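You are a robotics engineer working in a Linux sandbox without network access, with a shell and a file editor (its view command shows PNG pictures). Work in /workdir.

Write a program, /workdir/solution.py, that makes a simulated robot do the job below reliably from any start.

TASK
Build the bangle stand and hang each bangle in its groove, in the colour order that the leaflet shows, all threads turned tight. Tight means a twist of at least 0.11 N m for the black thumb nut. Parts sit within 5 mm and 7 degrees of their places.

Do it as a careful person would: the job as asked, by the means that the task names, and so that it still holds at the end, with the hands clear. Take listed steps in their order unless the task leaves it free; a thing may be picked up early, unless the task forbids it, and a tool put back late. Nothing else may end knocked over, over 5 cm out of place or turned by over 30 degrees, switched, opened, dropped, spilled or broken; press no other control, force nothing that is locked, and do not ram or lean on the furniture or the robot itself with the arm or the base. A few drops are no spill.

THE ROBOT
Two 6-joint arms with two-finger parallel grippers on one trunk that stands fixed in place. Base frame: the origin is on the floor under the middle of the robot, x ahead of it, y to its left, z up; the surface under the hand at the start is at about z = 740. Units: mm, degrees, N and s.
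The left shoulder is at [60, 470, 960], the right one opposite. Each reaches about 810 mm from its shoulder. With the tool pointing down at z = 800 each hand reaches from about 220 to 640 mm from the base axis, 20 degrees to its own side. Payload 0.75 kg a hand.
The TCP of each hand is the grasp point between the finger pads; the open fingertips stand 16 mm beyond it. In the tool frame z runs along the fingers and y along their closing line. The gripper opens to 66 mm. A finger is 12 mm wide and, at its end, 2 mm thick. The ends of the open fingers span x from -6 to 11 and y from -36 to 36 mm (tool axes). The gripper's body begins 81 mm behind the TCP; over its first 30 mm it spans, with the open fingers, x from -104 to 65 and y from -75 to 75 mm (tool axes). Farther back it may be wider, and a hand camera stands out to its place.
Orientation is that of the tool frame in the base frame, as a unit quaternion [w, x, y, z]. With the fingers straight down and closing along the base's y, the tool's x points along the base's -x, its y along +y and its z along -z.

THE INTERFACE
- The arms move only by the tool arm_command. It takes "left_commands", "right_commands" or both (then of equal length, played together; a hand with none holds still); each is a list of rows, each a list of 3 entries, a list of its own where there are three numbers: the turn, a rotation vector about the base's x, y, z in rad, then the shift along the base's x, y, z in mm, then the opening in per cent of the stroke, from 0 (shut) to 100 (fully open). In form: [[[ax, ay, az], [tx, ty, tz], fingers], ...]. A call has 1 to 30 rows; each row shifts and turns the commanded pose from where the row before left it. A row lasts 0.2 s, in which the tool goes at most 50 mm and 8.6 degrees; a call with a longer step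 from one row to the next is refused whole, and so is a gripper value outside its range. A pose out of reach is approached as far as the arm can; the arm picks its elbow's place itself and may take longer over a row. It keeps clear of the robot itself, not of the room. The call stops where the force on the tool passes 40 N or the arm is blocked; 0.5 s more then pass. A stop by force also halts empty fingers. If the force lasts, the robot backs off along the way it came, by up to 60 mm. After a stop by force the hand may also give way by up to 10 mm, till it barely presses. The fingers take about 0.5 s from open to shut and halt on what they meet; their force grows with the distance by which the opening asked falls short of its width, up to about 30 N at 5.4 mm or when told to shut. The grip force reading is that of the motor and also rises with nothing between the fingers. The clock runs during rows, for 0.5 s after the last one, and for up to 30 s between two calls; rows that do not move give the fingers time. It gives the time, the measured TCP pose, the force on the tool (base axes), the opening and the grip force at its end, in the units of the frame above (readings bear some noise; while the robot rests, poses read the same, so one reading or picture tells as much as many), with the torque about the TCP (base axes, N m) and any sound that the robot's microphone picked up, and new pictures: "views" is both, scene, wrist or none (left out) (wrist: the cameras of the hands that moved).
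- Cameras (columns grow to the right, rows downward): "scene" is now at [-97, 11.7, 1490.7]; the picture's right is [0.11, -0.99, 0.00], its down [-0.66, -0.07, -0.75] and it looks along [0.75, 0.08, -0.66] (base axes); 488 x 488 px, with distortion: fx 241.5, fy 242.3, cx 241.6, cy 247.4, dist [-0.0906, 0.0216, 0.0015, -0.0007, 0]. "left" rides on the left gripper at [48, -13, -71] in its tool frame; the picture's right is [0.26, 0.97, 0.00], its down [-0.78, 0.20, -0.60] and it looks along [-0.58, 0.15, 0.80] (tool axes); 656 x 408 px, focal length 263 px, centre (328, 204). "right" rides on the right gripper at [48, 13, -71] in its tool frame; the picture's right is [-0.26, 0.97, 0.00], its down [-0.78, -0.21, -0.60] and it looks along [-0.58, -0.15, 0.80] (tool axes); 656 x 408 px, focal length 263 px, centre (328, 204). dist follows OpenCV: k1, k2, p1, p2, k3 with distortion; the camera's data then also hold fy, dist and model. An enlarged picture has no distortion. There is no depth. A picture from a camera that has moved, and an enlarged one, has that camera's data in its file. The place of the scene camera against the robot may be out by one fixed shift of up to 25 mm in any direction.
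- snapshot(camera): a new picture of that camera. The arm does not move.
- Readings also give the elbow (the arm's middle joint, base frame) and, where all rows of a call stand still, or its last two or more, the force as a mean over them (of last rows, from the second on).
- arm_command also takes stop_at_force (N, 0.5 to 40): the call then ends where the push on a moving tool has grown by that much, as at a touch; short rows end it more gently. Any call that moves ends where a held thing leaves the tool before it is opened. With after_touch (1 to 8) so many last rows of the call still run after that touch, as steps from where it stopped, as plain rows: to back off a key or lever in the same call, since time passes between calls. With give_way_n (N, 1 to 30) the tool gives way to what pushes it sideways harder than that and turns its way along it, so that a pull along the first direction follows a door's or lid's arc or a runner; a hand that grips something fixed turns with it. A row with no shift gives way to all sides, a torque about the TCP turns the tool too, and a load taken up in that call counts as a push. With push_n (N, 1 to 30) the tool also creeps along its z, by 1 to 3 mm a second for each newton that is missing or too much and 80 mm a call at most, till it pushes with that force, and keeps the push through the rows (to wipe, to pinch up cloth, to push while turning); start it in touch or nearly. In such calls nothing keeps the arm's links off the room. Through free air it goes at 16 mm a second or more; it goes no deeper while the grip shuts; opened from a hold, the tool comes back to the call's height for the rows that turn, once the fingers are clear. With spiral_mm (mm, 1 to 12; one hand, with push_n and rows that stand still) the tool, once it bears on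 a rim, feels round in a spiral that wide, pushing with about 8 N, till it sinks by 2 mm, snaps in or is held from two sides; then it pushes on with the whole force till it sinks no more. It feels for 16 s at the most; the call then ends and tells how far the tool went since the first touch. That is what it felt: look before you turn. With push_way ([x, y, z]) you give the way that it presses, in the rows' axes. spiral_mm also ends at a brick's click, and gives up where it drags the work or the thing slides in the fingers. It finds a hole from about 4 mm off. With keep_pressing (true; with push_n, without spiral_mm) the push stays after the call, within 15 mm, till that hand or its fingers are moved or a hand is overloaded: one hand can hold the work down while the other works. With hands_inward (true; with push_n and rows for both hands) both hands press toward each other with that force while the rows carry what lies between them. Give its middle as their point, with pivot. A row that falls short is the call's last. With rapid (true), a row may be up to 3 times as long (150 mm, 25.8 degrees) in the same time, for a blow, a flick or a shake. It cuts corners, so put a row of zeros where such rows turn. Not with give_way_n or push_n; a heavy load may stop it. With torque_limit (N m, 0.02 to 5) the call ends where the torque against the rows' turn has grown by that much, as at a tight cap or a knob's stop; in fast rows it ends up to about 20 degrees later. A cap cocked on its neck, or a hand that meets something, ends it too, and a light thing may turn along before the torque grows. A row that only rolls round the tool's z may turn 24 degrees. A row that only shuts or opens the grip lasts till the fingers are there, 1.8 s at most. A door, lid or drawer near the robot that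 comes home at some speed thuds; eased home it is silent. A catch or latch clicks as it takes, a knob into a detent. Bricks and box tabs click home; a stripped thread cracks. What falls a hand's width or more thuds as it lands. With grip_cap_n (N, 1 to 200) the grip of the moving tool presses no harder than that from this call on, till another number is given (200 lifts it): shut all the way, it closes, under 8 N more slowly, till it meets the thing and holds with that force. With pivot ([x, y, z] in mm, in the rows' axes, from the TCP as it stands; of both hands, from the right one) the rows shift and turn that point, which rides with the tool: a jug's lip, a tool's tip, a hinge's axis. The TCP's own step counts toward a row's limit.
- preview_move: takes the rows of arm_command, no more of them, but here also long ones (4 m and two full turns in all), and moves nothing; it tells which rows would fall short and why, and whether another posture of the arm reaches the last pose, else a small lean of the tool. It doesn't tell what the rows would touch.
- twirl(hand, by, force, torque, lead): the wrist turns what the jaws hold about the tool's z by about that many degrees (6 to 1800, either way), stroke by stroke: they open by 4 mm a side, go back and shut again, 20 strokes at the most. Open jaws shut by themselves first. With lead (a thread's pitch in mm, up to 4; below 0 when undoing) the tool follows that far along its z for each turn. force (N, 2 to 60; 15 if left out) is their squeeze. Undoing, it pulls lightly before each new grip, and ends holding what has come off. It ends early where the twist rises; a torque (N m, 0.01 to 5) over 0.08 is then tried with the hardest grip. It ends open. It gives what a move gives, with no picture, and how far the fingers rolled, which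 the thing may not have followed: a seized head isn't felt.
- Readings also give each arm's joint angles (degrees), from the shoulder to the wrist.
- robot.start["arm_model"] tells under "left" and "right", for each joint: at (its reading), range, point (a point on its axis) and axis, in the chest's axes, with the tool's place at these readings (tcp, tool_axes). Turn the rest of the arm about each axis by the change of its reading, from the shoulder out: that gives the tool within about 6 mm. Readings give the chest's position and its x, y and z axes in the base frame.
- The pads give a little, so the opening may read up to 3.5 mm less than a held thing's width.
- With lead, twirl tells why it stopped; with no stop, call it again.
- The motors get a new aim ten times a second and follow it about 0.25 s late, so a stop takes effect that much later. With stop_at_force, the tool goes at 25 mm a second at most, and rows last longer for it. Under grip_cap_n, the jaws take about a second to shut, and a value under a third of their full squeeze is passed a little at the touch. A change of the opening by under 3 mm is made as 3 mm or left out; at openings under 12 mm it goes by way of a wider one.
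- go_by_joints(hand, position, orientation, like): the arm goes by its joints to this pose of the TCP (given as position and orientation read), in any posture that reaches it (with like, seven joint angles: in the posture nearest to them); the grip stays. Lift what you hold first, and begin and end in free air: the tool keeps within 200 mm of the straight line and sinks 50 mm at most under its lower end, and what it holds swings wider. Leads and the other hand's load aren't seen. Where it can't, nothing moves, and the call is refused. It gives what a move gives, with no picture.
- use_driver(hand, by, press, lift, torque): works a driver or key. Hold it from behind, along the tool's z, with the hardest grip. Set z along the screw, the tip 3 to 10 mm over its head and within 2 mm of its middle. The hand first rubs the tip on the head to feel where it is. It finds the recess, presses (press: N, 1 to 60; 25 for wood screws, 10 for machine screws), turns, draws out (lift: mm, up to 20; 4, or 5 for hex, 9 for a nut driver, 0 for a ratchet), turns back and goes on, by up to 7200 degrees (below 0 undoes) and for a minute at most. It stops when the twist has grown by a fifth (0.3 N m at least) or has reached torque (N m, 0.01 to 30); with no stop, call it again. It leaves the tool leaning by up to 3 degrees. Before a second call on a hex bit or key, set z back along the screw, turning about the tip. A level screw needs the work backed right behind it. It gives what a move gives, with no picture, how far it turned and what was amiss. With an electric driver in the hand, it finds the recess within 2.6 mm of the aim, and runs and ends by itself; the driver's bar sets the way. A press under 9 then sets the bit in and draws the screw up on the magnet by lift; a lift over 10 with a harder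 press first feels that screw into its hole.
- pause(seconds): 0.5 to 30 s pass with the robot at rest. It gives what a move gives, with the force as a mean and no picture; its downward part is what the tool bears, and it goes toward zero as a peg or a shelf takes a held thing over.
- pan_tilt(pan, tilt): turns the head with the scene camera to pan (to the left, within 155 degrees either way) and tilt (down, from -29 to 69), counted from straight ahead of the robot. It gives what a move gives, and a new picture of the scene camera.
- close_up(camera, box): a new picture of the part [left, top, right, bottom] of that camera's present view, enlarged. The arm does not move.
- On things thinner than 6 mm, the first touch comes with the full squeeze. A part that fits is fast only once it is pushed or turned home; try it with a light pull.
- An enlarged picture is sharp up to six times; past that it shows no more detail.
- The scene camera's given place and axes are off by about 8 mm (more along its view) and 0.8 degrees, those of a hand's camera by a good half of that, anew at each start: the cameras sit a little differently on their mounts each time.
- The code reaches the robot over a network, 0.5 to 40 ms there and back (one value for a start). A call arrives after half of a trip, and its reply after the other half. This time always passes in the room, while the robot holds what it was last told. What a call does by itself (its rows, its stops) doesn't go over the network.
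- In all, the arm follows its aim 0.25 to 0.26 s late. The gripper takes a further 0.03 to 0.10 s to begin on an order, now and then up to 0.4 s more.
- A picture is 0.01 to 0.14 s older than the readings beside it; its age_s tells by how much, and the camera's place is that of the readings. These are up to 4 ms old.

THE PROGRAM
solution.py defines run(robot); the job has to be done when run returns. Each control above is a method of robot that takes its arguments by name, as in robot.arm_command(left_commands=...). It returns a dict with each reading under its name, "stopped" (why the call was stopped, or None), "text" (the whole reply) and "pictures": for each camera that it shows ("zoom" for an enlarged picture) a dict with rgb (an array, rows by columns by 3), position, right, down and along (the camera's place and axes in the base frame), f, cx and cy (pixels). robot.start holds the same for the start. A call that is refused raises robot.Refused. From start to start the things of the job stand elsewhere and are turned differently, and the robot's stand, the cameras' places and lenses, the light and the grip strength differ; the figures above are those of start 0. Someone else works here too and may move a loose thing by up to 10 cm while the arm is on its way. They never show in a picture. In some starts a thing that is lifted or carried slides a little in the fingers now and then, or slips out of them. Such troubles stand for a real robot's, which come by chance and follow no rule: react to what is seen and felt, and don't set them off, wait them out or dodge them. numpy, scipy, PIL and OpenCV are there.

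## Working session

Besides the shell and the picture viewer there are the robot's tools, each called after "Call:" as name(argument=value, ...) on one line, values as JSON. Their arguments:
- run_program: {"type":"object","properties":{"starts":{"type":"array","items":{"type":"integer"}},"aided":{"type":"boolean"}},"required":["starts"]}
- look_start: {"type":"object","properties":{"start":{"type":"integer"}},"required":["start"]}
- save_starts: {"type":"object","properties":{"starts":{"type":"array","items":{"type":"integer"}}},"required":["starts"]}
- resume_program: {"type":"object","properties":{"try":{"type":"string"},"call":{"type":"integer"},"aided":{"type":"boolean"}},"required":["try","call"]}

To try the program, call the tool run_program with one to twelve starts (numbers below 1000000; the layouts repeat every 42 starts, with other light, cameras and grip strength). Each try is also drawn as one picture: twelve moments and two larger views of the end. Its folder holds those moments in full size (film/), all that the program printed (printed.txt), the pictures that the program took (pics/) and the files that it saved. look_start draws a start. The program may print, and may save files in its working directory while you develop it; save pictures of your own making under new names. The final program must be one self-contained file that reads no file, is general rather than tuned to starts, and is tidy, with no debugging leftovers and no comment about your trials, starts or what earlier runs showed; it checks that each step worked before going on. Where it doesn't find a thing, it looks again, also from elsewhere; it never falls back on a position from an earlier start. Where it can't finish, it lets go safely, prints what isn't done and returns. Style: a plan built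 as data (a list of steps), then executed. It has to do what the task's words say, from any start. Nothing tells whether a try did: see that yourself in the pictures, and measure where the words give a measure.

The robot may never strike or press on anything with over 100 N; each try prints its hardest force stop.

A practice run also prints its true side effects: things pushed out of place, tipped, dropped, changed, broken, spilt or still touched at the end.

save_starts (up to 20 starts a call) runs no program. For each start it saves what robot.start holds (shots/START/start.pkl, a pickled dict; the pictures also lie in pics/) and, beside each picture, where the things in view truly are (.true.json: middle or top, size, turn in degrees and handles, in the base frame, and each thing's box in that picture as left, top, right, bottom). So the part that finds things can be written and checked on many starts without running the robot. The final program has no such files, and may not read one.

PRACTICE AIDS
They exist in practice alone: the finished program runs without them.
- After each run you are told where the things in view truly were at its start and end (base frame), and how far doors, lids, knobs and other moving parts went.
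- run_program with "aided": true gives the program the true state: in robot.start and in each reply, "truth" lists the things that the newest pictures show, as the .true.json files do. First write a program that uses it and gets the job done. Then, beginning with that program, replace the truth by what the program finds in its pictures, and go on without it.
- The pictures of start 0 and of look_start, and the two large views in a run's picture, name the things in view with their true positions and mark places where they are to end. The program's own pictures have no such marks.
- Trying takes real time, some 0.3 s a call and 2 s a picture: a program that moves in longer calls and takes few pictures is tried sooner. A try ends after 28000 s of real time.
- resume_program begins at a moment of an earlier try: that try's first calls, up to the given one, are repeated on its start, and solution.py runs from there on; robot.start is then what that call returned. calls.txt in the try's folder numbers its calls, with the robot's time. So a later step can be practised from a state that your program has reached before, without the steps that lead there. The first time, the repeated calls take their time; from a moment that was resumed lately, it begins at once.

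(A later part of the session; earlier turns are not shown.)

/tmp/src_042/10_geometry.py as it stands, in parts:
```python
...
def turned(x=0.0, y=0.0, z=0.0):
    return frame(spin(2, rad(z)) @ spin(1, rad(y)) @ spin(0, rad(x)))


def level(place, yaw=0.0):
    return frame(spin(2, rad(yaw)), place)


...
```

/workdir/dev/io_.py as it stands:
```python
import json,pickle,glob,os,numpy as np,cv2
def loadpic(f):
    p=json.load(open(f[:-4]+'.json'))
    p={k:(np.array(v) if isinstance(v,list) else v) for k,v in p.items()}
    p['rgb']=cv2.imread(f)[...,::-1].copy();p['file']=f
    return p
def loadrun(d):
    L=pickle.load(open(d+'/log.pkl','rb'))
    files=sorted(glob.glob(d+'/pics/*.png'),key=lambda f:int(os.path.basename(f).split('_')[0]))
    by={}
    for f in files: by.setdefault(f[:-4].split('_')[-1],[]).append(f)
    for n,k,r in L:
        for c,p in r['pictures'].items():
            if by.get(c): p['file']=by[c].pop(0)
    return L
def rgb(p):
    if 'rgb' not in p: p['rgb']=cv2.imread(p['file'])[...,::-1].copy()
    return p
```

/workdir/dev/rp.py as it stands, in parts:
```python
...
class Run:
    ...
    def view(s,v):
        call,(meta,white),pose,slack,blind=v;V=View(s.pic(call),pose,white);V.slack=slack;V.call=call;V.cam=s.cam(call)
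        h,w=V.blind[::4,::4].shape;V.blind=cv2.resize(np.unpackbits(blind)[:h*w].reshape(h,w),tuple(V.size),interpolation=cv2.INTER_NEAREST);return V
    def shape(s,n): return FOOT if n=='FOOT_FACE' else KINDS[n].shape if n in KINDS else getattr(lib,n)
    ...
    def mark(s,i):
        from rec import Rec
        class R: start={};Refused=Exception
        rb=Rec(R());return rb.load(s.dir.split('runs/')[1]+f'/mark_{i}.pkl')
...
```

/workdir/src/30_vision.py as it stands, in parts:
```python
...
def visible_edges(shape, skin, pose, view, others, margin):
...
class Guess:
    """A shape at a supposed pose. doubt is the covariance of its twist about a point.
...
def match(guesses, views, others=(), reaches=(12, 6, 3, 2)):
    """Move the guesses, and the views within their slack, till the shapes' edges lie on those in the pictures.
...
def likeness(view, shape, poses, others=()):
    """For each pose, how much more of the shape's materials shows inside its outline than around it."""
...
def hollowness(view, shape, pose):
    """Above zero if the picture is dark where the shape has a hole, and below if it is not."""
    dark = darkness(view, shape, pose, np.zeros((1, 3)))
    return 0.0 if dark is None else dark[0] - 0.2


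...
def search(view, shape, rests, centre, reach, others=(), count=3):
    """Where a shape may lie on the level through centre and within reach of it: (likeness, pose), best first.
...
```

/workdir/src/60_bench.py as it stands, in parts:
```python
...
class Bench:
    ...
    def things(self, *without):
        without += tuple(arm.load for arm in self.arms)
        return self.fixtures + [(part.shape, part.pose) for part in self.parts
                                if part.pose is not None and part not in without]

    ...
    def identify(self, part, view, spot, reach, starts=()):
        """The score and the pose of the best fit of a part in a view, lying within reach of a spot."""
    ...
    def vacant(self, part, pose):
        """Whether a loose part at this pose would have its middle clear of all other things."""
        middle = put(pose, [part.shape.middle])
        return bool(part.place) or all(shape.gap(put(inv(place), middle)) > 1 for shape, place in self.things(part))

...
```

View /tmp/m.png

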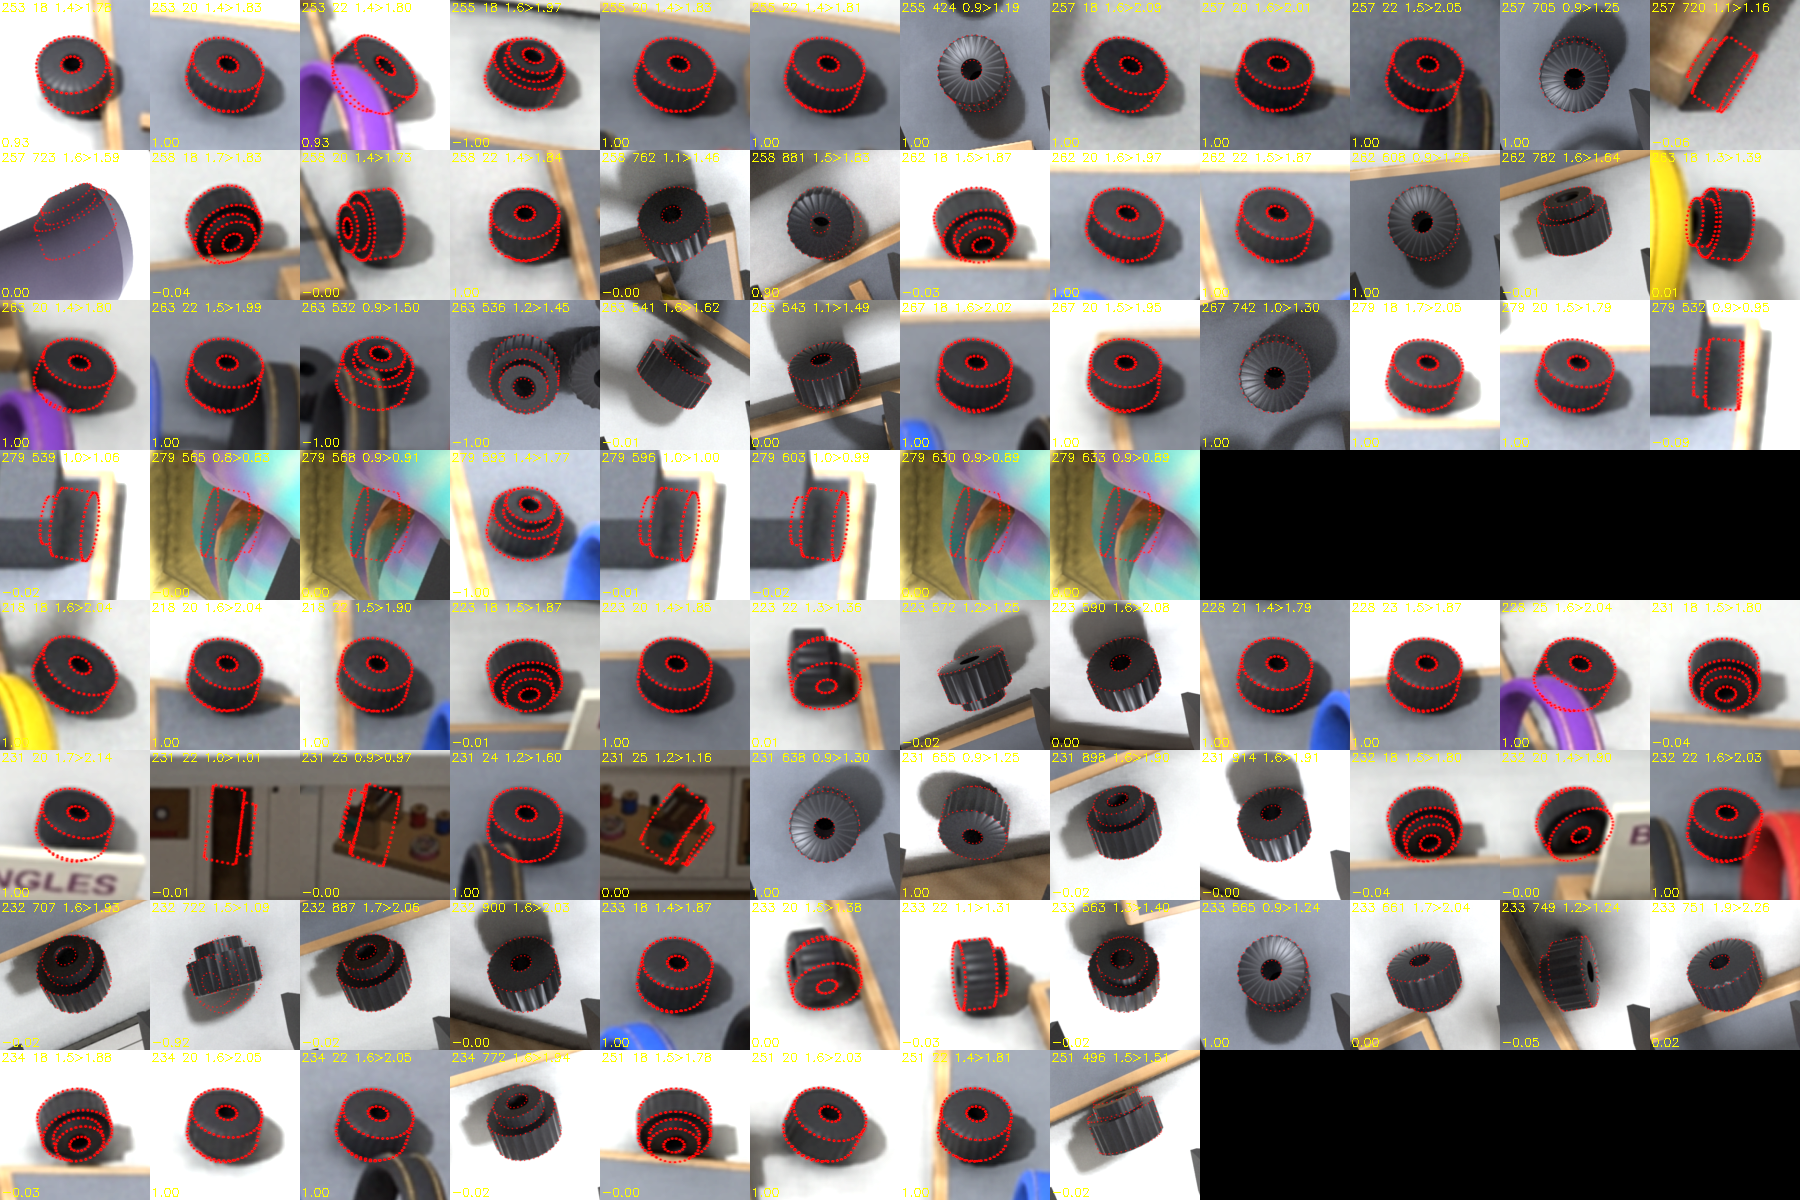

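```bash
cd /workdir; cat > /tmp/d.py <<'EOF'
from rp import *
import re
for run,c,step in(('042_start257',723,17),('042_start257',720,17),('041_start231',25,2),('042_start279',94,5),('042_start279',22,2),('042_start263',532,13),('041_start232',722,15),('042_start253',22,2)):
    R=Run(run);line=[l for l in open(R.dir+'/log.txt') if re.match(r'\s+%d\s+identify'%c,l)][0];spot=np.array(eval(re.search(r'\[.*\]',line).group(0)))
    b=R.mark(max(2,step-1))
    for p in b.parts: p.kind=KINDS[p.name];p.shape=p.kind.shape
    b.arms=[];p=min((p for p in b.parts if p.name=='nut' and not p.place),key=lambda p:60 if p.pose is None else norm(p.pose[:3,3]-spot))
    v=next(R.view(v) for m in R.M for v in m[3] if v[0]==c);O=b.things(p)
    s,pose=b.identify(p,v,spot,20);g=Guess(p.shape,pose,LOOSE).fit([v],O,(3,2))
    vis=len(visible_edges(p.shape,p.shape.skins[0],pose,v,O,0))/len(visible_edges(p.shape,p.shape.skins[0],pose,v,(),0))
    print(run,c,'s %.2f L %.2f share %.2f n %d H %.2f vis %.2f'%(s,likeness(v,p.shape,[pose],O)[0],g.share,g.count,hollowness(v,p.shape,pose),vis),pose[:3,3].round(),b.edge[0,3].round())
    if c==722:
        T=np.array([377,-150,752.])
        for d in product((-3,0,3),repeat=2):
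            q=level(T+[*d,0],60)@turned(x=90);g=Guess(p.shape,q,LOOSE).fit([v],O,(8,4,2));print(d,round(g.share,2),b.vacant(p,g.pose),end=';')
EOF
/tmp/py /tmp/d.py
```

```text
042_start257 723 s 1.59 L 0.59 share 1.00 n 15 H 0.00 vis 0.15 [295.  34. 750.] 266.0
042_start257 720 s 1.16 L 0.44 share 0.72 n 39 H 0.00 vis 0.84 [311. -58. 752.] 266.0
041_start231 25 s 1.16 L 0.64 share 0.49 n 47 H 0.00 vis 1.00 [ 248. -211.  751.] 277.0
042_start279 94 s 1.16 L 0.56 share 0.54 n 40 H 0.15 vis 0.62 [581. 178. 758.] 321.0
042_start279 22 s 0.97 L 0.21 share 0.54 n 36 H 0.55 vis 0.64 [ 603. -348.  757.] 321.0
042_start263 532 s 1.50 L 0.35 share 0.75 n 75 H 0.65 vis 0.74 [ 661. -254.  753.] 356.0
041_start232 722 s 1.09 L 0.77 share 0.49 n 58 H -0.20 vis 1.00 [ 377. -151.  748.] 330.0
(-3, -3) 0.4 True;(-3, 0) 0.25 True;(-3, 3) 0.25 True;(0, -3) 0.85 True;(0, 0) 0.83 True;(0, 3) 0.83 True;(3, -3) 0.14 True;(3, 0) 0.85 True;(3, 3) 0.52 True;042_start253 22 s 1.80 L 0.52 share 1.00 n 56 H 0.48 vis 0.63 [ 502. -407.  754.] 232.0
```

```bash
cd /workdir; wc -l src/*.py; cat solution.py; ls dev; ls | head -80
```

```text
   133 src/10_geometry.py
    64 src/20_kinematics.py
   201 src/25_solids.py
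   371 src/30_vision.py
   240 src/40_parts.py
   311 src/50_robot.py
   178 src/55_planning.py
   148 src/57_sliding.py
   355 src/60_bench.py
   589 src/70_skills.py
    53 src/80_plan.py
  2643 total
import sys; sys.path.insert(0,'/workdir/dev')
from trial import trial
run=trial(budget=3600,drop={'bangle':0.3,'nut':0.12,'roll':0.06,'post':0.06})
__pycache__
cal.pkl
data.py
e1.py
e_a.py
e_b.py
e_c.py
e_d.py
ed.py
edges.json
exp.py
io_.py
kin.py
lib.py
mock.py
nutlib.py
nutset.py
probe_body.py
rec.py
rp.py
src_037
t_a.py
t_b.py
t_c.py
t_drop.py
t_find.py
t_foot.py
t_held.py
t_held2.py
t_lay.py
t_map.py
t_mock.py
t_moved.py
t_nut.py
t_nut2.py
t_nut3.py
t_nut4.py
t_nutid.py
t_nutpos.py
t_nuts.py
t_palm.py
t_parts.py
t_plan.py
t_plan2.py
t_r.py
t_r2.py
t_r3.py
t_route.py
t_slide.py
t_snd.py
t_survey.py
t_white.py
t_why.py
t_x.py
trial.py
vis.py
dev
old
pics
runs
shots
solution.py
src
start0
```

```bash
cd /workdir; cat src/60_bench.py
```

```text
# --------------------------------------------------------------- the bench

ON_TABLE = spread([0.02, 0.02, 4], [8, 8, 0.05])
LOOSE = spread([3, 3, 5], [4, 4, 3])
HELD, CARRIED = spread(2.5, 2.5), spread(2.5, [2.5, 2.5, 8])     # on its way, a part may sink in the fingers
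PLAY = {"foot": spread([0.02, 0.02, 0.5], [1, 1, 0.05]), "post": spread(1.5, 0.6), "roll": spread(2, 2)}
OWN_SLACK, WATCHER_SLACK, HEAD_SLACK = spread(0.4, 1.3), spread(0.3, 1.0), spread(0.15, 0.7)
SURE, LIKELY, POSSIBLE = 1.28, 1.15, 0.75      # scores of a find: its likeness and the share of its outline, added
WORK_AREA = np.array([[x, y, TABLE] for x in (200, 850) for y in (-560, 560)])


def square(centre, half, height=0.0):
    return centre + np.array(list(product((-half, half), (-half, half), (0, height))))


def is_darker(colour):
    light = colour.min(-1)
    return light < 0.6 * np.percentile(light, 80)


def brightening(grey):
    rise = np.log((np.roll(grey, -2, 1) + 10) / (np.roll(grey, 2, 1) + 10))
    return rise * (np.roll(grey, -3, 1) > 0.6 * np.percentile(grey, 80))


def dark_line(grey):
    return 1 - grey / np.maximum(np.minimum(np.roll(grey, 2, 1), np.roll(grey, -2, 1)), 30)


class Part:
    """A part of the job. pose is None while it is lost, and seen is where it last was; place is where it is mounted."""

    def __init__(self, name, seen):
        self.name, self.kind, self.shape = name, KINDS[name], KINDS[name].shape
        self.pose, self.seen, self.place = None, seen, None

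    def lose(self, seen):
        self.pose, self.seen, self.place = None, seen, None


class Bench:
    """The robot, and what it knows of the things on the table."""

    def __init__(self, robot):
        self.head, self.arms = Head(robot), []
        self.arms += [Arm(robot, hand, self.arms) for hand in SIDE]
        self.foot = Part("foot", WORK_AREA.mean(0))
        self.parts, self.fixtures, self.edge, self.watchers = [self.foot], [], None, set()

    def other(self, arm):
        return next(other for other in self.arms if other is not arm)

    def arm_near(self, point):
        return min(self.arms, key=lambda arm: norm(arm.shoulder - point))

    def mounted(self, name):
        return next((part for part in self.parts if part.place == name), None)

    def target(self, name):
        return self.mounted(PLACES[name].parent).pose @ PLACES[name].offset

    def things(self, *without):
        without += tuple(arm.load for arm in self.arms)
        return self.fixtures + [(part.shape, part.pose) for part in self.parts
                                if part.pose is not None and part not in without]

    def ground(self, point):
        """The height of what there is to lie on at a point."""
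        for shape, pose in self.things():
            if shape in (TRAY, FOOT) and (np.abs(put(inv(pose), point)[:2]) < shape.corners[2, :2]).all():
                return pose[2, 3]
        return TABLE

    # Getting about

    def space(self, arm, *without):
        return Space(self.things(*without) + self.other(arm).bodies())

    def has_way(self, arm, pose):
        end = arm.joints_for(pose)
        return arm.allows(end) and route(Space(self.things()), arm, end, 20.0) is not None

    def travel(self, arm, pose, margin=20.0):
        """Go to a pose by a clear way. If the other arm is in that way, it is parked first."""
        arm.goal, end, other = pose, arm.joints_for(pose), self.other(arm)
        if not arm.allows(end):
            raise Trouble(f"the {arm.hand} arm cannot reach {pose[:3, 3].round()}")
        roomy = min(Space(other.bodies(), room=False).gap(*body) for body in moving_bodies(arm, end)) > 35
        path = route(self.space(arm), arm, end, margin) if roomy or pose is PARK[arm.hand] else None
        if path is None and pose is not PARK[arm.hand]:
            self.park(other)
            path = route(self.space(arm), arm, end, margin)
        if path is None:
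            raise Trouble(f"the {arm.hand} arm has no clear way to {pose[:3, 3].round()}")
        self.watchers.discard(arm)
        arm.follow(path).go()

    def viewpoint(self, arm, target, options):
        """The first pose that is open to an arm, of those from which its camera sees a target below its fingers."""
        space = self.space(arm)
        for azimuth, elevation, distance in options:
            pose = tool_pose([0, 0, 0], azimuth + 180, 74 - elevation)
            eye = target + distance * (np.cos(rad(elevation)) * heading(azimuth) + np.sin(rad(elevation)) * EZ)
            pose[:3, 3] = eye - put(pose, arm.mount[:3, 3])
            q = arm.joints_for(pose)
            if arm.allows(q, 6) and min(space.gap(*body) for body in moving_bodies(arm, q)) > 30:
                return pose
        raise Trouble(f"the {arm.hand} camera has nowhere to look from")

    def watch(self, arm):
        """Set an idle arm's camera where it sees the stand from the side, under the other hand."""
        if arm in self.watchers:
            return
        side, along = -SIDE[arm.hand], yaw_of(self.foot.pose[:3, 0])

        def cost(option):
            azimuth, elevation, distance = option
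            blocked = max(0, 28 - abs(wrap(2 * (azimuth - along))) / 2)
            return abs(side * azimuth - 105) / 20 + blocked / 5 + abs(elevation - 30) / 8 + abs(distance - 420) / 60

        options = sorted(product(side * np.arange(75, 146, 10), (30, 38, 46), (350, 390, 420, 460)), key=cost)
        arm.opening = FULL_OPENING
        self.travel(arm, self.viewpoint(arm, put(self.foot.pose, [16, 0, 80]), options))
        self.locate_foot()
        arm.sight(FOOT, self.foot.pose, self.things(self.foot) + self.other(arm).bodies())
        self.watchers.add(arm)

    def park(self, *arms):
        for arm in arms:
            if apart(arm.pose, PARK[arm.hand])[0] > 40:
                self.travel(arm, PARK[arm.hand])

    # Looking

    def look(self, camera, points, margin=25.0, slack=EXACT):
        view = camera.look(points, margin)
        view.slack = slack
        for arm in self.arms:
            for shape, pose in arm.bodies() if arm is not camera else []:
                view.cover(shape, pose, 1.5)
        return view

    def views(self, arm, points, margin):
        """Views from a working arm's own camera, the head and the other arm, if that is watching."""
        cameras = [(arm, OWN_SLACK), (self.head, HEAD_SLACK)]
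        cameras += [(watcher, WATCHER_SLACK) for watcher in self.watchers if watcher is not arm]
        return [self.look(camera, points, margin, slack) for camera, slack in cameras]

    def search_foot(self, doubt):
        """A fit of the foot from scratch, with its holes and its slot where the picture is dark."""
        middle = shift(500 if self.edge is None else self.edge[0, 3] + 270, 0, FOOT_TOP - 6)
        score, rough = find_rectangle(self.look(self.head, WORK_AREA, 0), is_wood, FOOT_HALF + 2, 200, 24,
                                      middle, (220, 300), 4.0, range(0, 180, 4))
        view, others = self.look(self.head, put(rough, FOOT.corners), 30), self.things(self.foot)
        pose = Guess(FOOT, shift(z=6) @ rough, doubt).fit([view], others, (24, 12, 6)).pose
        marks = [[x, 0, 0] for x in HOLE_X.values()] + [[SLOT_X, y, 0] for y in (-24, 0, 24)]
        pose = min((pose, pose @ turned(z=180)), key=lambda p: sample(view.image, view.project(put(p, marks))).mean())
        guess = Guess(FOOT, pose, doubt).fit([view], others, (8, 4, 3, 3))
        if score < 0.3 or guess.share < 0.55:
            raise Trouble("the foot is not in sight")
        return guess

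    def locate_foot(self, expected=None):
        """Look whether the foot is where it should be, else search for it. What is mounted on it goes along."""
        expected = self.foot.pose if expected is None else expected
        view, others = self.look(self.head, put(expected, FOOT.corners), 20), self.things(self.foot)
        if view.shows(view.project(put(expected, FOOT.points))).mean() < 0.3:
            return
        nudges = [expected @ level([x, y, 0], yaw) @ inv(expected)
                  for yaw, x, y in product((0, -7, 7), (0, -14, 14), (0, -14, 14))]
        guess = best_fit((Guess(FOOT, expected, ON_TABLE, nudge=nudge).fit([view], others, (reach, 5, 2))
                          for nudge in nudges for reach in (6, 14)), 0.88)
        if guess.share < 0.7:
            with suppress(Trouble):
                guess = best_fit([guess, self.search_foot(ON_TABLE)], 1)
        if guess.share < 0.55:
            raise Trouble("the foot is not in sight")
        yaw = yaw_of(guess.pose[:3, 0])
        yaw += 180 * (heading(yaw) @ expected[:3, 0] < -0.7)     # its two ends look much alike
        motion = level(np.r_[guess.pose[:2, 3], FOOT_TOP], yaw) @ inv(self.foot.pose)
        if not near(motion @ self.foot.pose, self.foot.pose, 0.8, 0.4):
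            for part in self.parts:
                if part.place:
                    part.pose = motion @ part.pose

    def identify(self, part, view, spot, reach, starts=()):
        """The score and the pose of the best fit of a part in a view, lying within reach of a spot."""
        others, kind, shape, guesses = self.things(part), part.kind, part.shape, []

        def best_with(poses):
            fits = (Guess(shape, pose, LOOSE).fit([view], others, (8, 4, 2)) for pose in poses)
            guesses.extend(guess for guess in fits if guess.count > 12 and self.vacant(part, guess.pose))
            if not guesses:
                return 0.0, None
            poses, counts = [guess.pose for guess in guesses], np.array([guess.count for guess in guesses])
            shares = np.array([guess.share for guess in guesses])
            holes = shares * [hollowness(view, shape, pose) for pose in poses]
            scores = likeness(view, shape, poses, others) + shares + 0.8 * holes
            scores -= [0.1 * (bool(kind.leans) and 0.25 < abs(pose[2, :3] @ kind.axis) < 0.96) for pose in poses]
            best = (scores + 0.2 * holes + 0.3 * counts / counts.max()).argmax()
            return scores[best], poses[best]

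        centre = np.r_[spot[:2], self.ground(spot)]
        starts = list(starts) + [pose for _, pose in search(view, shape, kind.rests + kind.leans, centre, reach, others)]
        score, pose = best_with(starts + [pose @ kind.flip for pose in starts if kind.flip is not None])
        if pose is None or shape.radius > 20:
            return score, pose
        # A small part's outline is much the same however it lies, and its shadow is as dark as it is.
        # So each way to lie is tried where it shows, and where that puts its hole on the darkest spot nearby.
        for _ in range(2):
            starts = []
            for rest, yaws in kind.rests + kind.leans:
                middle = put(rest, shape.middle)
                place = view.onto(put(pose, shape.middle), centre[2] + middle[2])
                starts += [level(place, yaw) @ shift(*-middle) @ rest for yaw in yaws]
            _, pose = best_with(starts + [onto_hole(view, shape, start, 12) for start in starts])
        return best_with(shift(x, y) @ start for start in (pose, pose @ kind.flip) for x, y in product((-4, 0, 4), repeat=2))

    def vacant(self, part, pose):
        """Whether a loose part at this pose would have its middle clear of all other things."""
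        middle = put(pose, [part.shape.middle])
        return bool(part.place) or all(shape.gap(put(inv(place), middle)) > 1 for shape, place in self.things(part))

    def find(self, part, camera, centre, reach):
        """Search a square of the table for a part, with a closer look at whatever may be it."""
        centre, best, spots = np.r_[centre[:2], (TABLE + TRAY_FLOOR) / 2], (LIKELY, None), []
        view = self.look(camera, square(centre, reach, 30), 10)
        for _, rough in search(view, part.shape, part.kind.rests + part.kind.leans, centre, reach, self.things(part), 6):
            spot = put(rough, part.shape.middle)
            raised_spot = view.onto(spot, spot[2] + FOOT_TOP - centre[2])
            if self.ground(raised_spot) == FOOT_TOP:
                rough, spot = shift(*raised_spot - spot) @ rough, raised_spot
            if best[0] < SURE and self.vacant(part, rough) and all(norm(spot - seen) > 12 for seen in spots):
                close = self.look(camera, put(rough, part.shape.corners), 25)
                best = max(best, self.identify(part, close, spot, 20), key=first)
                spots.append(spot)
        part.pose = best[1]
        return part.pose is not None

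    def find_from_above(self, part, centre):
        arm, target = self.arm_near(centre), np.r_[centre[:2], TABLE]
        azimuths = yaw_of(arm.shoulder - centre) + np.array([0, -30, 30])
        with suppress(Trouble):
            self.travel(arm, self.viewpoint(arm, target, product(azimuths, (75, 65, 55, 45), (330, 400))))
            if self.find(part, arm, centre, 140):
                return True
        self.park(arm)
        return False

    def find_in_place(self, part):
        """Look whether a part that fell near a free place of its own has dropped into it, or has stuck on its way."""
        for name, place in PLACES.items():
            if (place.part == part.name and self.mounted(place.parent) and not self.mounted(name)
                    and norm((self.target(name)[:3, 3] - part.seen)[:2]) < 120):
                end, start = way_in(name)
                ends = (end, start - HOVER * EZ) if part.kind.gates else (-start * EY / 2, start * EY)
                poses = [self.target(name) @ shift(*point) for point in np.linspace(*ends, 12)]
                view = self.look(self.head, np.vstack([put(pose, part.shape.corners) for pose in poses]))
                guess = best_fit((Guess(part.shape, pose, spread(5, 2.5)).fit([view], self.things(part), (8, 4, 2))
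                                  for pose in poses), 0.85)
                if guess.share > 0.6 and guess.count > 20:
                    part.pose, part.place = guess.pose, name
                    return True
        return False

    def seek(self, part):
        """Find a lost part, with the head and with the hands' cameras: near where it was, then all over."""
        self.park(*self.arms)
        self.locate_foot()
        tiles = [np.array([self.edge[0, 3] + x, y, TABLE]) for x in (130, 380) for y in (-390, -130, 130, 390)]
        tiles.sort(key=lambda tile: norm(tile - part.seen))
        return (self.find(part, self.head, part.seen, 150) or self.find_in_place(part)
                or self.find_from_above(part, part.seen) or any(self.find(part, self.head, tile, 150) for tile in tiles)
                or any(self.find_from_above(part, tile) for tile in tiles[:6]))

    def sight_part(self, arm, part):
        """Where an arm's own camera sees a part that it is about to take."""
        middle = put(part.pose, part.shape.middle)
        view = self.look(arm, put(part.pose, part.shape.corners), 18)
        starts = [shift(*view.pose[:3, :2] @ offset) @ part.pose for offset in product((0, -3.5, 3.5), repeat=2)]
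        guess = best_fit((Guess(part.shape, start, LOOSE).fit([view], self.things(part), (10, 6, 3, 2))
                          for start in starts), 0.75)
        if guess.share > 0.5 and (part.kind.flip is None or part.place):
            return guess.pose
        score, pose = self.identify(part, view, middle, 25, [guess.pose])
        if pose is None or score < POSSIBLE and guess.share < 0.5:
            part.lose(middle)
            raise Trouble(f"the {part.name} is no longer where it was")
        return likest(part.kind, pose, part.pose)

    def measure(self, arm, part, pose, name, doubt):
        """Fit a part near a place, together with what carries that place, in all cameras at once.

        Returns its guess, and the motion that takes true places to those of the arm's own camera.
        """
        support, middle = self.mounted(PLACES[name].parent), put(pose, part.shape.middle)
        entry = put(self.target(name), part.shape.corners[part.shape.corners[:, 2].argmin()] * EZ)
        views, outcomes = self.views(arm, np.vstack([put(pose, part.shape.corners), square(entry, 16, 20)]), 14), {}

        def fit(nudge):
            guess = Guess(part.shape, pose, doubt, middle, shift(*nudge))
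            base = Guess(support.shape, support.pose, PLAY[support.name.split()[-1]])
            reaches = (8, 8, 4, 2) if nudge.any() else (16, 16, 8, 4, 2)
            outcomes[guess] = base, match([guess, base], views, self.things(part, support), reaches)[0]
            return guess

        sunk = [-depth * EZ for depth in np.arange(0, 1.5 * np.sqrt(doubt[5, 5]), 10)]
        aside = [arm.pose[:3, :3] @ [x, 0, z] for x, z in product((0, -3.5, 3.5), repeat=2) if x or z]
        guess = best_fit(chain([best_fit(map(fit, sunk), 0.85)], map(fit, aside)), 0.55)
        base, drift = outcomes[guess]
        if base.share > 0.3:
            support.pose = base.pose
        return guess, drift

    def measure_load(self, arm, name, doubt):
        guess, _ = self.measure(arm, arm.load, arm.pose @ arm.held, name, doubt)
        if guess.share < 0.4:
            view = self.look(arm, put(guess.start, guess.shape.corners), 25)
            wide = Guess(guess.shape, guess.start, spread(10, 6), arm.pose[:3, 3]).fit([view], (), (30, 20, 10, 5, 3))
            again, _ = self.measure(arm, arm.load, wide.pose, name, doubt)
            guess = again if again.share > 1.15 * guess.share else guess
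        if guess.share < 0.25:
            raise Trouble(f"the {arm.load.name} is not seen in the {arm.hand} hand")
        arm.held = inv(arm.pose) @ guess.pose

    def misfit(self, name):
        """How far the part in a place is from it, in mm and degrees."""
        part, target = self.mounted(name), self.target(name)
        return apart(likest(part.kind, part.pose, target), target)

    def glimpse(self, arm, part):
        """Whether a part shows near where it should be, when looked at from close by."""
        middle = put(part.pose, part.shape.middle)
        azimuths = yaw_of(arm.shoulder - middle) + np.array([0, -35, 35, -70, 70])
        self.travel(arm, self.viewpoint(arm, middle, product(azimuths, (55, 40, 70), (200, 260, 330))))
        view = self.look(arm, put(part.pose, part.shape.corners), 30)
        guesses = [Guess(part.shape, part.pose @ shift(y=y), spread(5, 5)).fit([view], self.things(part), (14, 8, 4, 2))
                   for y in part.shape.radius * np.array([0, -0.3, 0.3, -0.6, 0.6])]
        best = max(guesses, key=lambda guess: guess.count)
        part.pose = best.pose if best.share > 0.4 else part.pose
        return best.share > 0.4

    def inspect(self, arm, name):
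        """Measure the part in a place anew. Returns the motion from true places to those of the arm's camera."""
        part = self.mounted(name)
        guess, drift = self.measure(arm, part, part.pose, name, spread(3, 3))
        if guess.share < 0.3 and not self.glimpse(arm, part):
            part.lose(part.pose[:3, 3])
            raise Trouble(f"the {part.name} is not in its place")
        if guess.share < 0.3:
            return IDENTITY
        part.pose = likest(part.kind, guess.pose, self.target(name))
        return drift
```

```bash
cd /workdir; cat dev/trial.py
```

```text
"dev: runs the plan with logging"
import sys,os,time,pickle,traceback;sys.path.insert(0,'/workdir/dev')
os.environ['OMP_NUM_THREADS']=os.environ['OPENBLAS_NUM_THREADS']='1'
import lib
from lib import *
from rec import Rec
cv2.setNumThreads(1)
S={'rb':None,'n':0,'step':'','matches':[]}
def say(*a): print(f"  {S['rb'].calls():4d}",*a,flush=True)
def r1(v): return np.round(np.asarray(v,float),1).tolist()
def name_of(shape): return next((n for n,k in KINDS.items() if k.shape is shape),None) or next((n for n in('FULL_HOLDER','TRAY','POST_HOLDER','RACK','SIGN_HOLDER','LEAFLET') if getattr(lib,n) is shape),'?')
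def wrapm(cls,name):
    def deco(f):
        old=getattr(cls,name);setattr(cls,name,lambda *a,**k:f(old,*a,**k))
    return deco
@wrapm(View,'__init__')
def _(old,self,p,pose,white): old(self,p,pose,white);self.call=S['rb'].calls();self.meta=({k:p[k] for k in('f','cx','cy')},white)
@wrapm(lib,'match')
def _(old,guesses,views,others=(),reaches=(12,6,3,2)):
    d=old(guesses,views,others,reaches);S['last']=guesses[0].all=(guesses,views,others,d)
    S['matches'].append((S['step'],next(n for n in (sys._getframe(i).f_code.co_name for i in range(2,9)) if n not in('fit','<listcomp>','_','<lambda>','<genexpr>','best_fit','best_with')),[(name_of(g.shape),g.start,g.doubt,g.about,g.pose,g.share,g.count) for g in guesses],[(v.call,v.meta,v.pose,v.slack,np.packbits(v.blind[::4,::4])) for v in views],[(name_of(s),p) for s,p in others if name_of(s)!='?'],reaches,d))
    return d
def overlay(tag):
    guesses,views,others,d=S['last'];ims=[]
    for v,m in zip(views,d):
        items=[(g.shape,m@g.pose) for g in guesses];ims.append(cv2.resize(draw(v,items,others=[(s,m@p) for s,p in others]),None,fx=408/v.size[1],fy=408/v.size[1],interpolation=cv2.INTER_AREA))
    cv2.imwrite(f"o{S['rb'].calls():04d}_{tag}.jpg",np.hstack(ims),[1,88])
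@wrapm(Bench,'measure')
def _(old,self,arm,part,pose,name,doubt):
    g,d=old(self,arm,part,pose,name,doubt);G,_,_,D=S['last']=g.all;T=self.target(name);rel=inv(T)@likest(part.kind,g.pose,T)
    say('measure',[(round(float(x.share),2),int(x.count)) for x in G],'chg',r1(apart(g.pose,pose)),'at',r1(rel[:3,3]),r1(deg(rotvec(rel))),'drift',[r1(norm(put(m,g.about)-g.about)) for m in D],'par',r1(apart(G[1].pose,G[1].start)));overlay(name.replace(' ','_'));return g,d
@wrapm(Bench,'sight_part')
def _(old,self,arm,part):
    P=part.pose;seen=old(self,arm,part);G,V,O,D=S['last'];g=Guess(part.shape,seen,EXACT).fit(V,O,(2,))
    say('sight_part',r1(put(seen,part.shape.middle)-put(P,part.shape.middle)),r1(apart(seen,P)[1]),round(g.share,2),g.count);overlay('take');return seen
@wrapm(Bench,'find')
def _(old,self,part,cam,c,reach):
    r=old(self,part,cam,c,reach);say('find',part.name,r1(c),r and (r1(part.pose[:3,3]),r1(part.pose[2,:3])));return r
@wrapm(Bench,'identify')
def _(old,self,part,view,spot,reach,starts=()):
    r=old(self,part,view,spot,reach,starts);say('  identify',part.name,r1(spot),round(r[0],2));return r
@wrapm(Bench,'locate_foot')
def _(old,self,expected=None):
    P=self.foot.pose;old(self,expected);g=S['last'][0][0]
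    if self.foot.pose is not P or g.share<.6: say('foot',r1(self.foot.pose[:2,3]),r1(yaw_of(self.foot.pose[:3,0])),round(g.share,2),'vs expected',r1(apart(self.foot.pose,P if expected is None else expected)))
@wrapm(Arm,'sight')
def _(old,self,*a):
    P=self.pose;ok=old(self,*a);g=S['last'][0][0];res=[]
    for q,rd,m,i in self.sights:
        c,_=self.camera_slopes(q,rd);res.append(r1(apart(m,c)))
    say('sight',self.hand,ok,round(g.share,2),g.count,'chg',r1(apart(P,self.pose)),'res',res if len(res)==8 else res[-1:]);return ok
@wrapm(Arm,'settle')
def _(old,self,pose,point=None,**k):
    c=S['rb'].calls();local=np.zeros(3) if point is None else put(inv(pose),point);m0=twist(pose@inv(self.pose),put(self.pose,local))
    ok=old(self,pose,point,**k);m=twist(pose@inv(self.pose),put(self.pose,local))
    if S['rb'].calls()>c: say('settle',r1(-m0[3:]),'->',r1(-m[3:]),r1(deg(norm(m[:3]))),'n',S['rb'].calls()-c,'' if ok else 'NO')
    return ok
@wrapm(Arm,'go')
def _(old,self,free=True,**o):
    if self.load and free and not o and len(self.rows)>=10 and S.get('drop') and S['step'] not in S['dropped'] and S['step'].startswith('put'):
        S['dropped'].add(S['step']);fam=self.load.name.split()[-1];k=int(S['rng'].integers(3,min(28,len(self.rows)-2)))
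        at=self.pose[:3,3]+np.sum([x[1] for x in self.rows[:k]],0)
        if S['rng'].random()<S['drop'].get(fam,0) and at[0]>S['bench'].edge[0,3]+50:
            rows=self.rows[:k]+[[a,b,100*min(66,self.width+8)/66] for a,b,c in self.rows[k:k+2]];self.rows=[]
            S['rb'].arm_command(**{self.hand+'_commands':rows});rp=S['rb'].arm_command(**{self.hand+'_commands':[[[0,0,0],[0,0,0],0]]})
            for a in self.arms: a.read(rp)
            self.command=self.sent=self.aim(self.q,0);raise Stopped(f'DROP {self.load.name} at {at.round()}')
    r=old(self,free,**o)
    if o.get('rapid') and not free: say('stroke w',self.width,'Mz',self.moment[2],'off',r1((self.pose-self.links_at(S['end']) [-1])[:3,3]))
    return r
@wrapm(lib,'stroke')
def _(old,arm,tools,**o):
    c=len(S['rb'].log);r=old(arm,tools,**o);say('stroke',len(tools),round(float(r[0]),2),bool(r[1]),[x[2].get('stopped')[:70] for x in S['rb'].log[c:] if x[2].get('stopped') and 'torque' not in x[2]['stopped']]);return r
@wrapm(Arm,'follow')
def _(old,self,path,rapid=False): S['end']=path[-1];return old(self,path,rapid)
@wrapm(Arm,'grip')
def _(old,self,*a): w=old(self,*a);say('grip',w);return w
@wrapm(Bench,'travel')
def _(old,self,arm,pose,*a):
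    t=time.process_time();old(self,arm,pose,*a);say('travel',arm.hand,r1(pose[:3,3]),'tilt',round(angle_between(pose[:3,2],-EZ)),'q',deg(arm.q).round().astype(int).tolist(),'off',r1((arm.pose-pose)[:3,3]))
@wrapm(lib,'slide_foot')
def _(old,bench,arm,grasp,path):
    say('slide',arm.hand,r1(grasp.pose[:3,3]),'to',r1(path[-1][:2,3]),r1(yaw_of(path[-1][:3,0])),len(path));old(bench,arm,grasp,path)
@wrapm(lib,'turning_range')
def _(old,bench,nut): r=old(bench,nut);say('turning',r[0].hand,r[1],r1(r[2][[0,-1]]));return r
def picture(b,tag):
    v=b.head.look(np.vstack([square(p[:3,3],140) for s,p in b.fixtures if s is TRAY]),0);cv2.imwrite(f'{tag}.jpg',draw(v,[t for t in b.things() if t[0] is not RACK],sc=2.5))
def find_mark(start,marks):
    import re
    best=[]
    for m in marks:
        txt=open('/workdir/runs/'+m.split('/')[0]+('/log.txt' if int(m[:3])>36 else '/printed.txt')).read();i=int(m.split('_')[-1][:-4])
        best.append((abs(int(re.search(r'== %d .*sim (\d+)'%(i+1),txt).group(1))-start['t']),m))
    print(sorted(best));assert min(best)[0]<2;return min(best)[1]
def trial(steps=None,mark=None,attempts=6,budget=4500,drop=None):
    def run(robot):
        rb=S['rb']=Rec(robot);t0=time.time();lib.ATTEMPTS=attempts
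        first_step=0;out=sys.stdout;sys.stdout=open('log.txt','w')
        if robot.start['t']<1: b=Bench(rb)
        else:
            path=find_mark(robot.start,mark);b=rb.load(path);first_step=int(path.split('_')[-1][:-4])+1;print('resumed',path)
            for a in b.arms: a.arms=b.arms;a.goal=getattr(a,'goal',IDENTITY);a.failures=[]
        S.update(drop=drop,dropped=set(),bench=b,rng=np.random.default_rng(int(1000*abs(robot.start['left_position'][1]))))
        try:
            for i,st in enumerate(PLAN+[HANDS_AWAY]):
                if i<first_step or steps and not steps(i,st): continue
                S['step']=st.title;t=next((r['t'] for _,_,r in rb.log[::-1] if 't' in r),0);print(f'== {i} {st.title} (call {rb.calls()}, sim {t:.0f}, real {time.time()-t0:.0f}, cpu {time.process_time():.0f})',flush=True)
                ok=carry_out(b,st,robot.Refused)
                if st.action is survey and ok: picture(b,'survey')
                if not ok:
                    print('GAVE UP');S['bad']=S.get('bad',0)+1
                    if S['bad']>2 or not(i==6 or i>=13): break
                    with suppress(Trouble): recover(b);rest_hands(b)
                if time.time()-t0>budget: print('OUT OF TIME');break
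                rb.mark(str(i),b)
        except Exception: traceback.print_exc(file=sys.stdout)
        finally: rb.save();pickle.dump(S['matches'],open('matches.pkl','wb'))
        print('real',round(time.time()-t0),flush=True);sys.stdout=out
        L=open('log.txt').read().split('\n');print('\n'.join(list(dict.fromkeys(l.replace('Trying to ','').replace(' in its place','')[:90] for l in L if l[:1] not in(' ','=','')))[-9:]))
    return run
```

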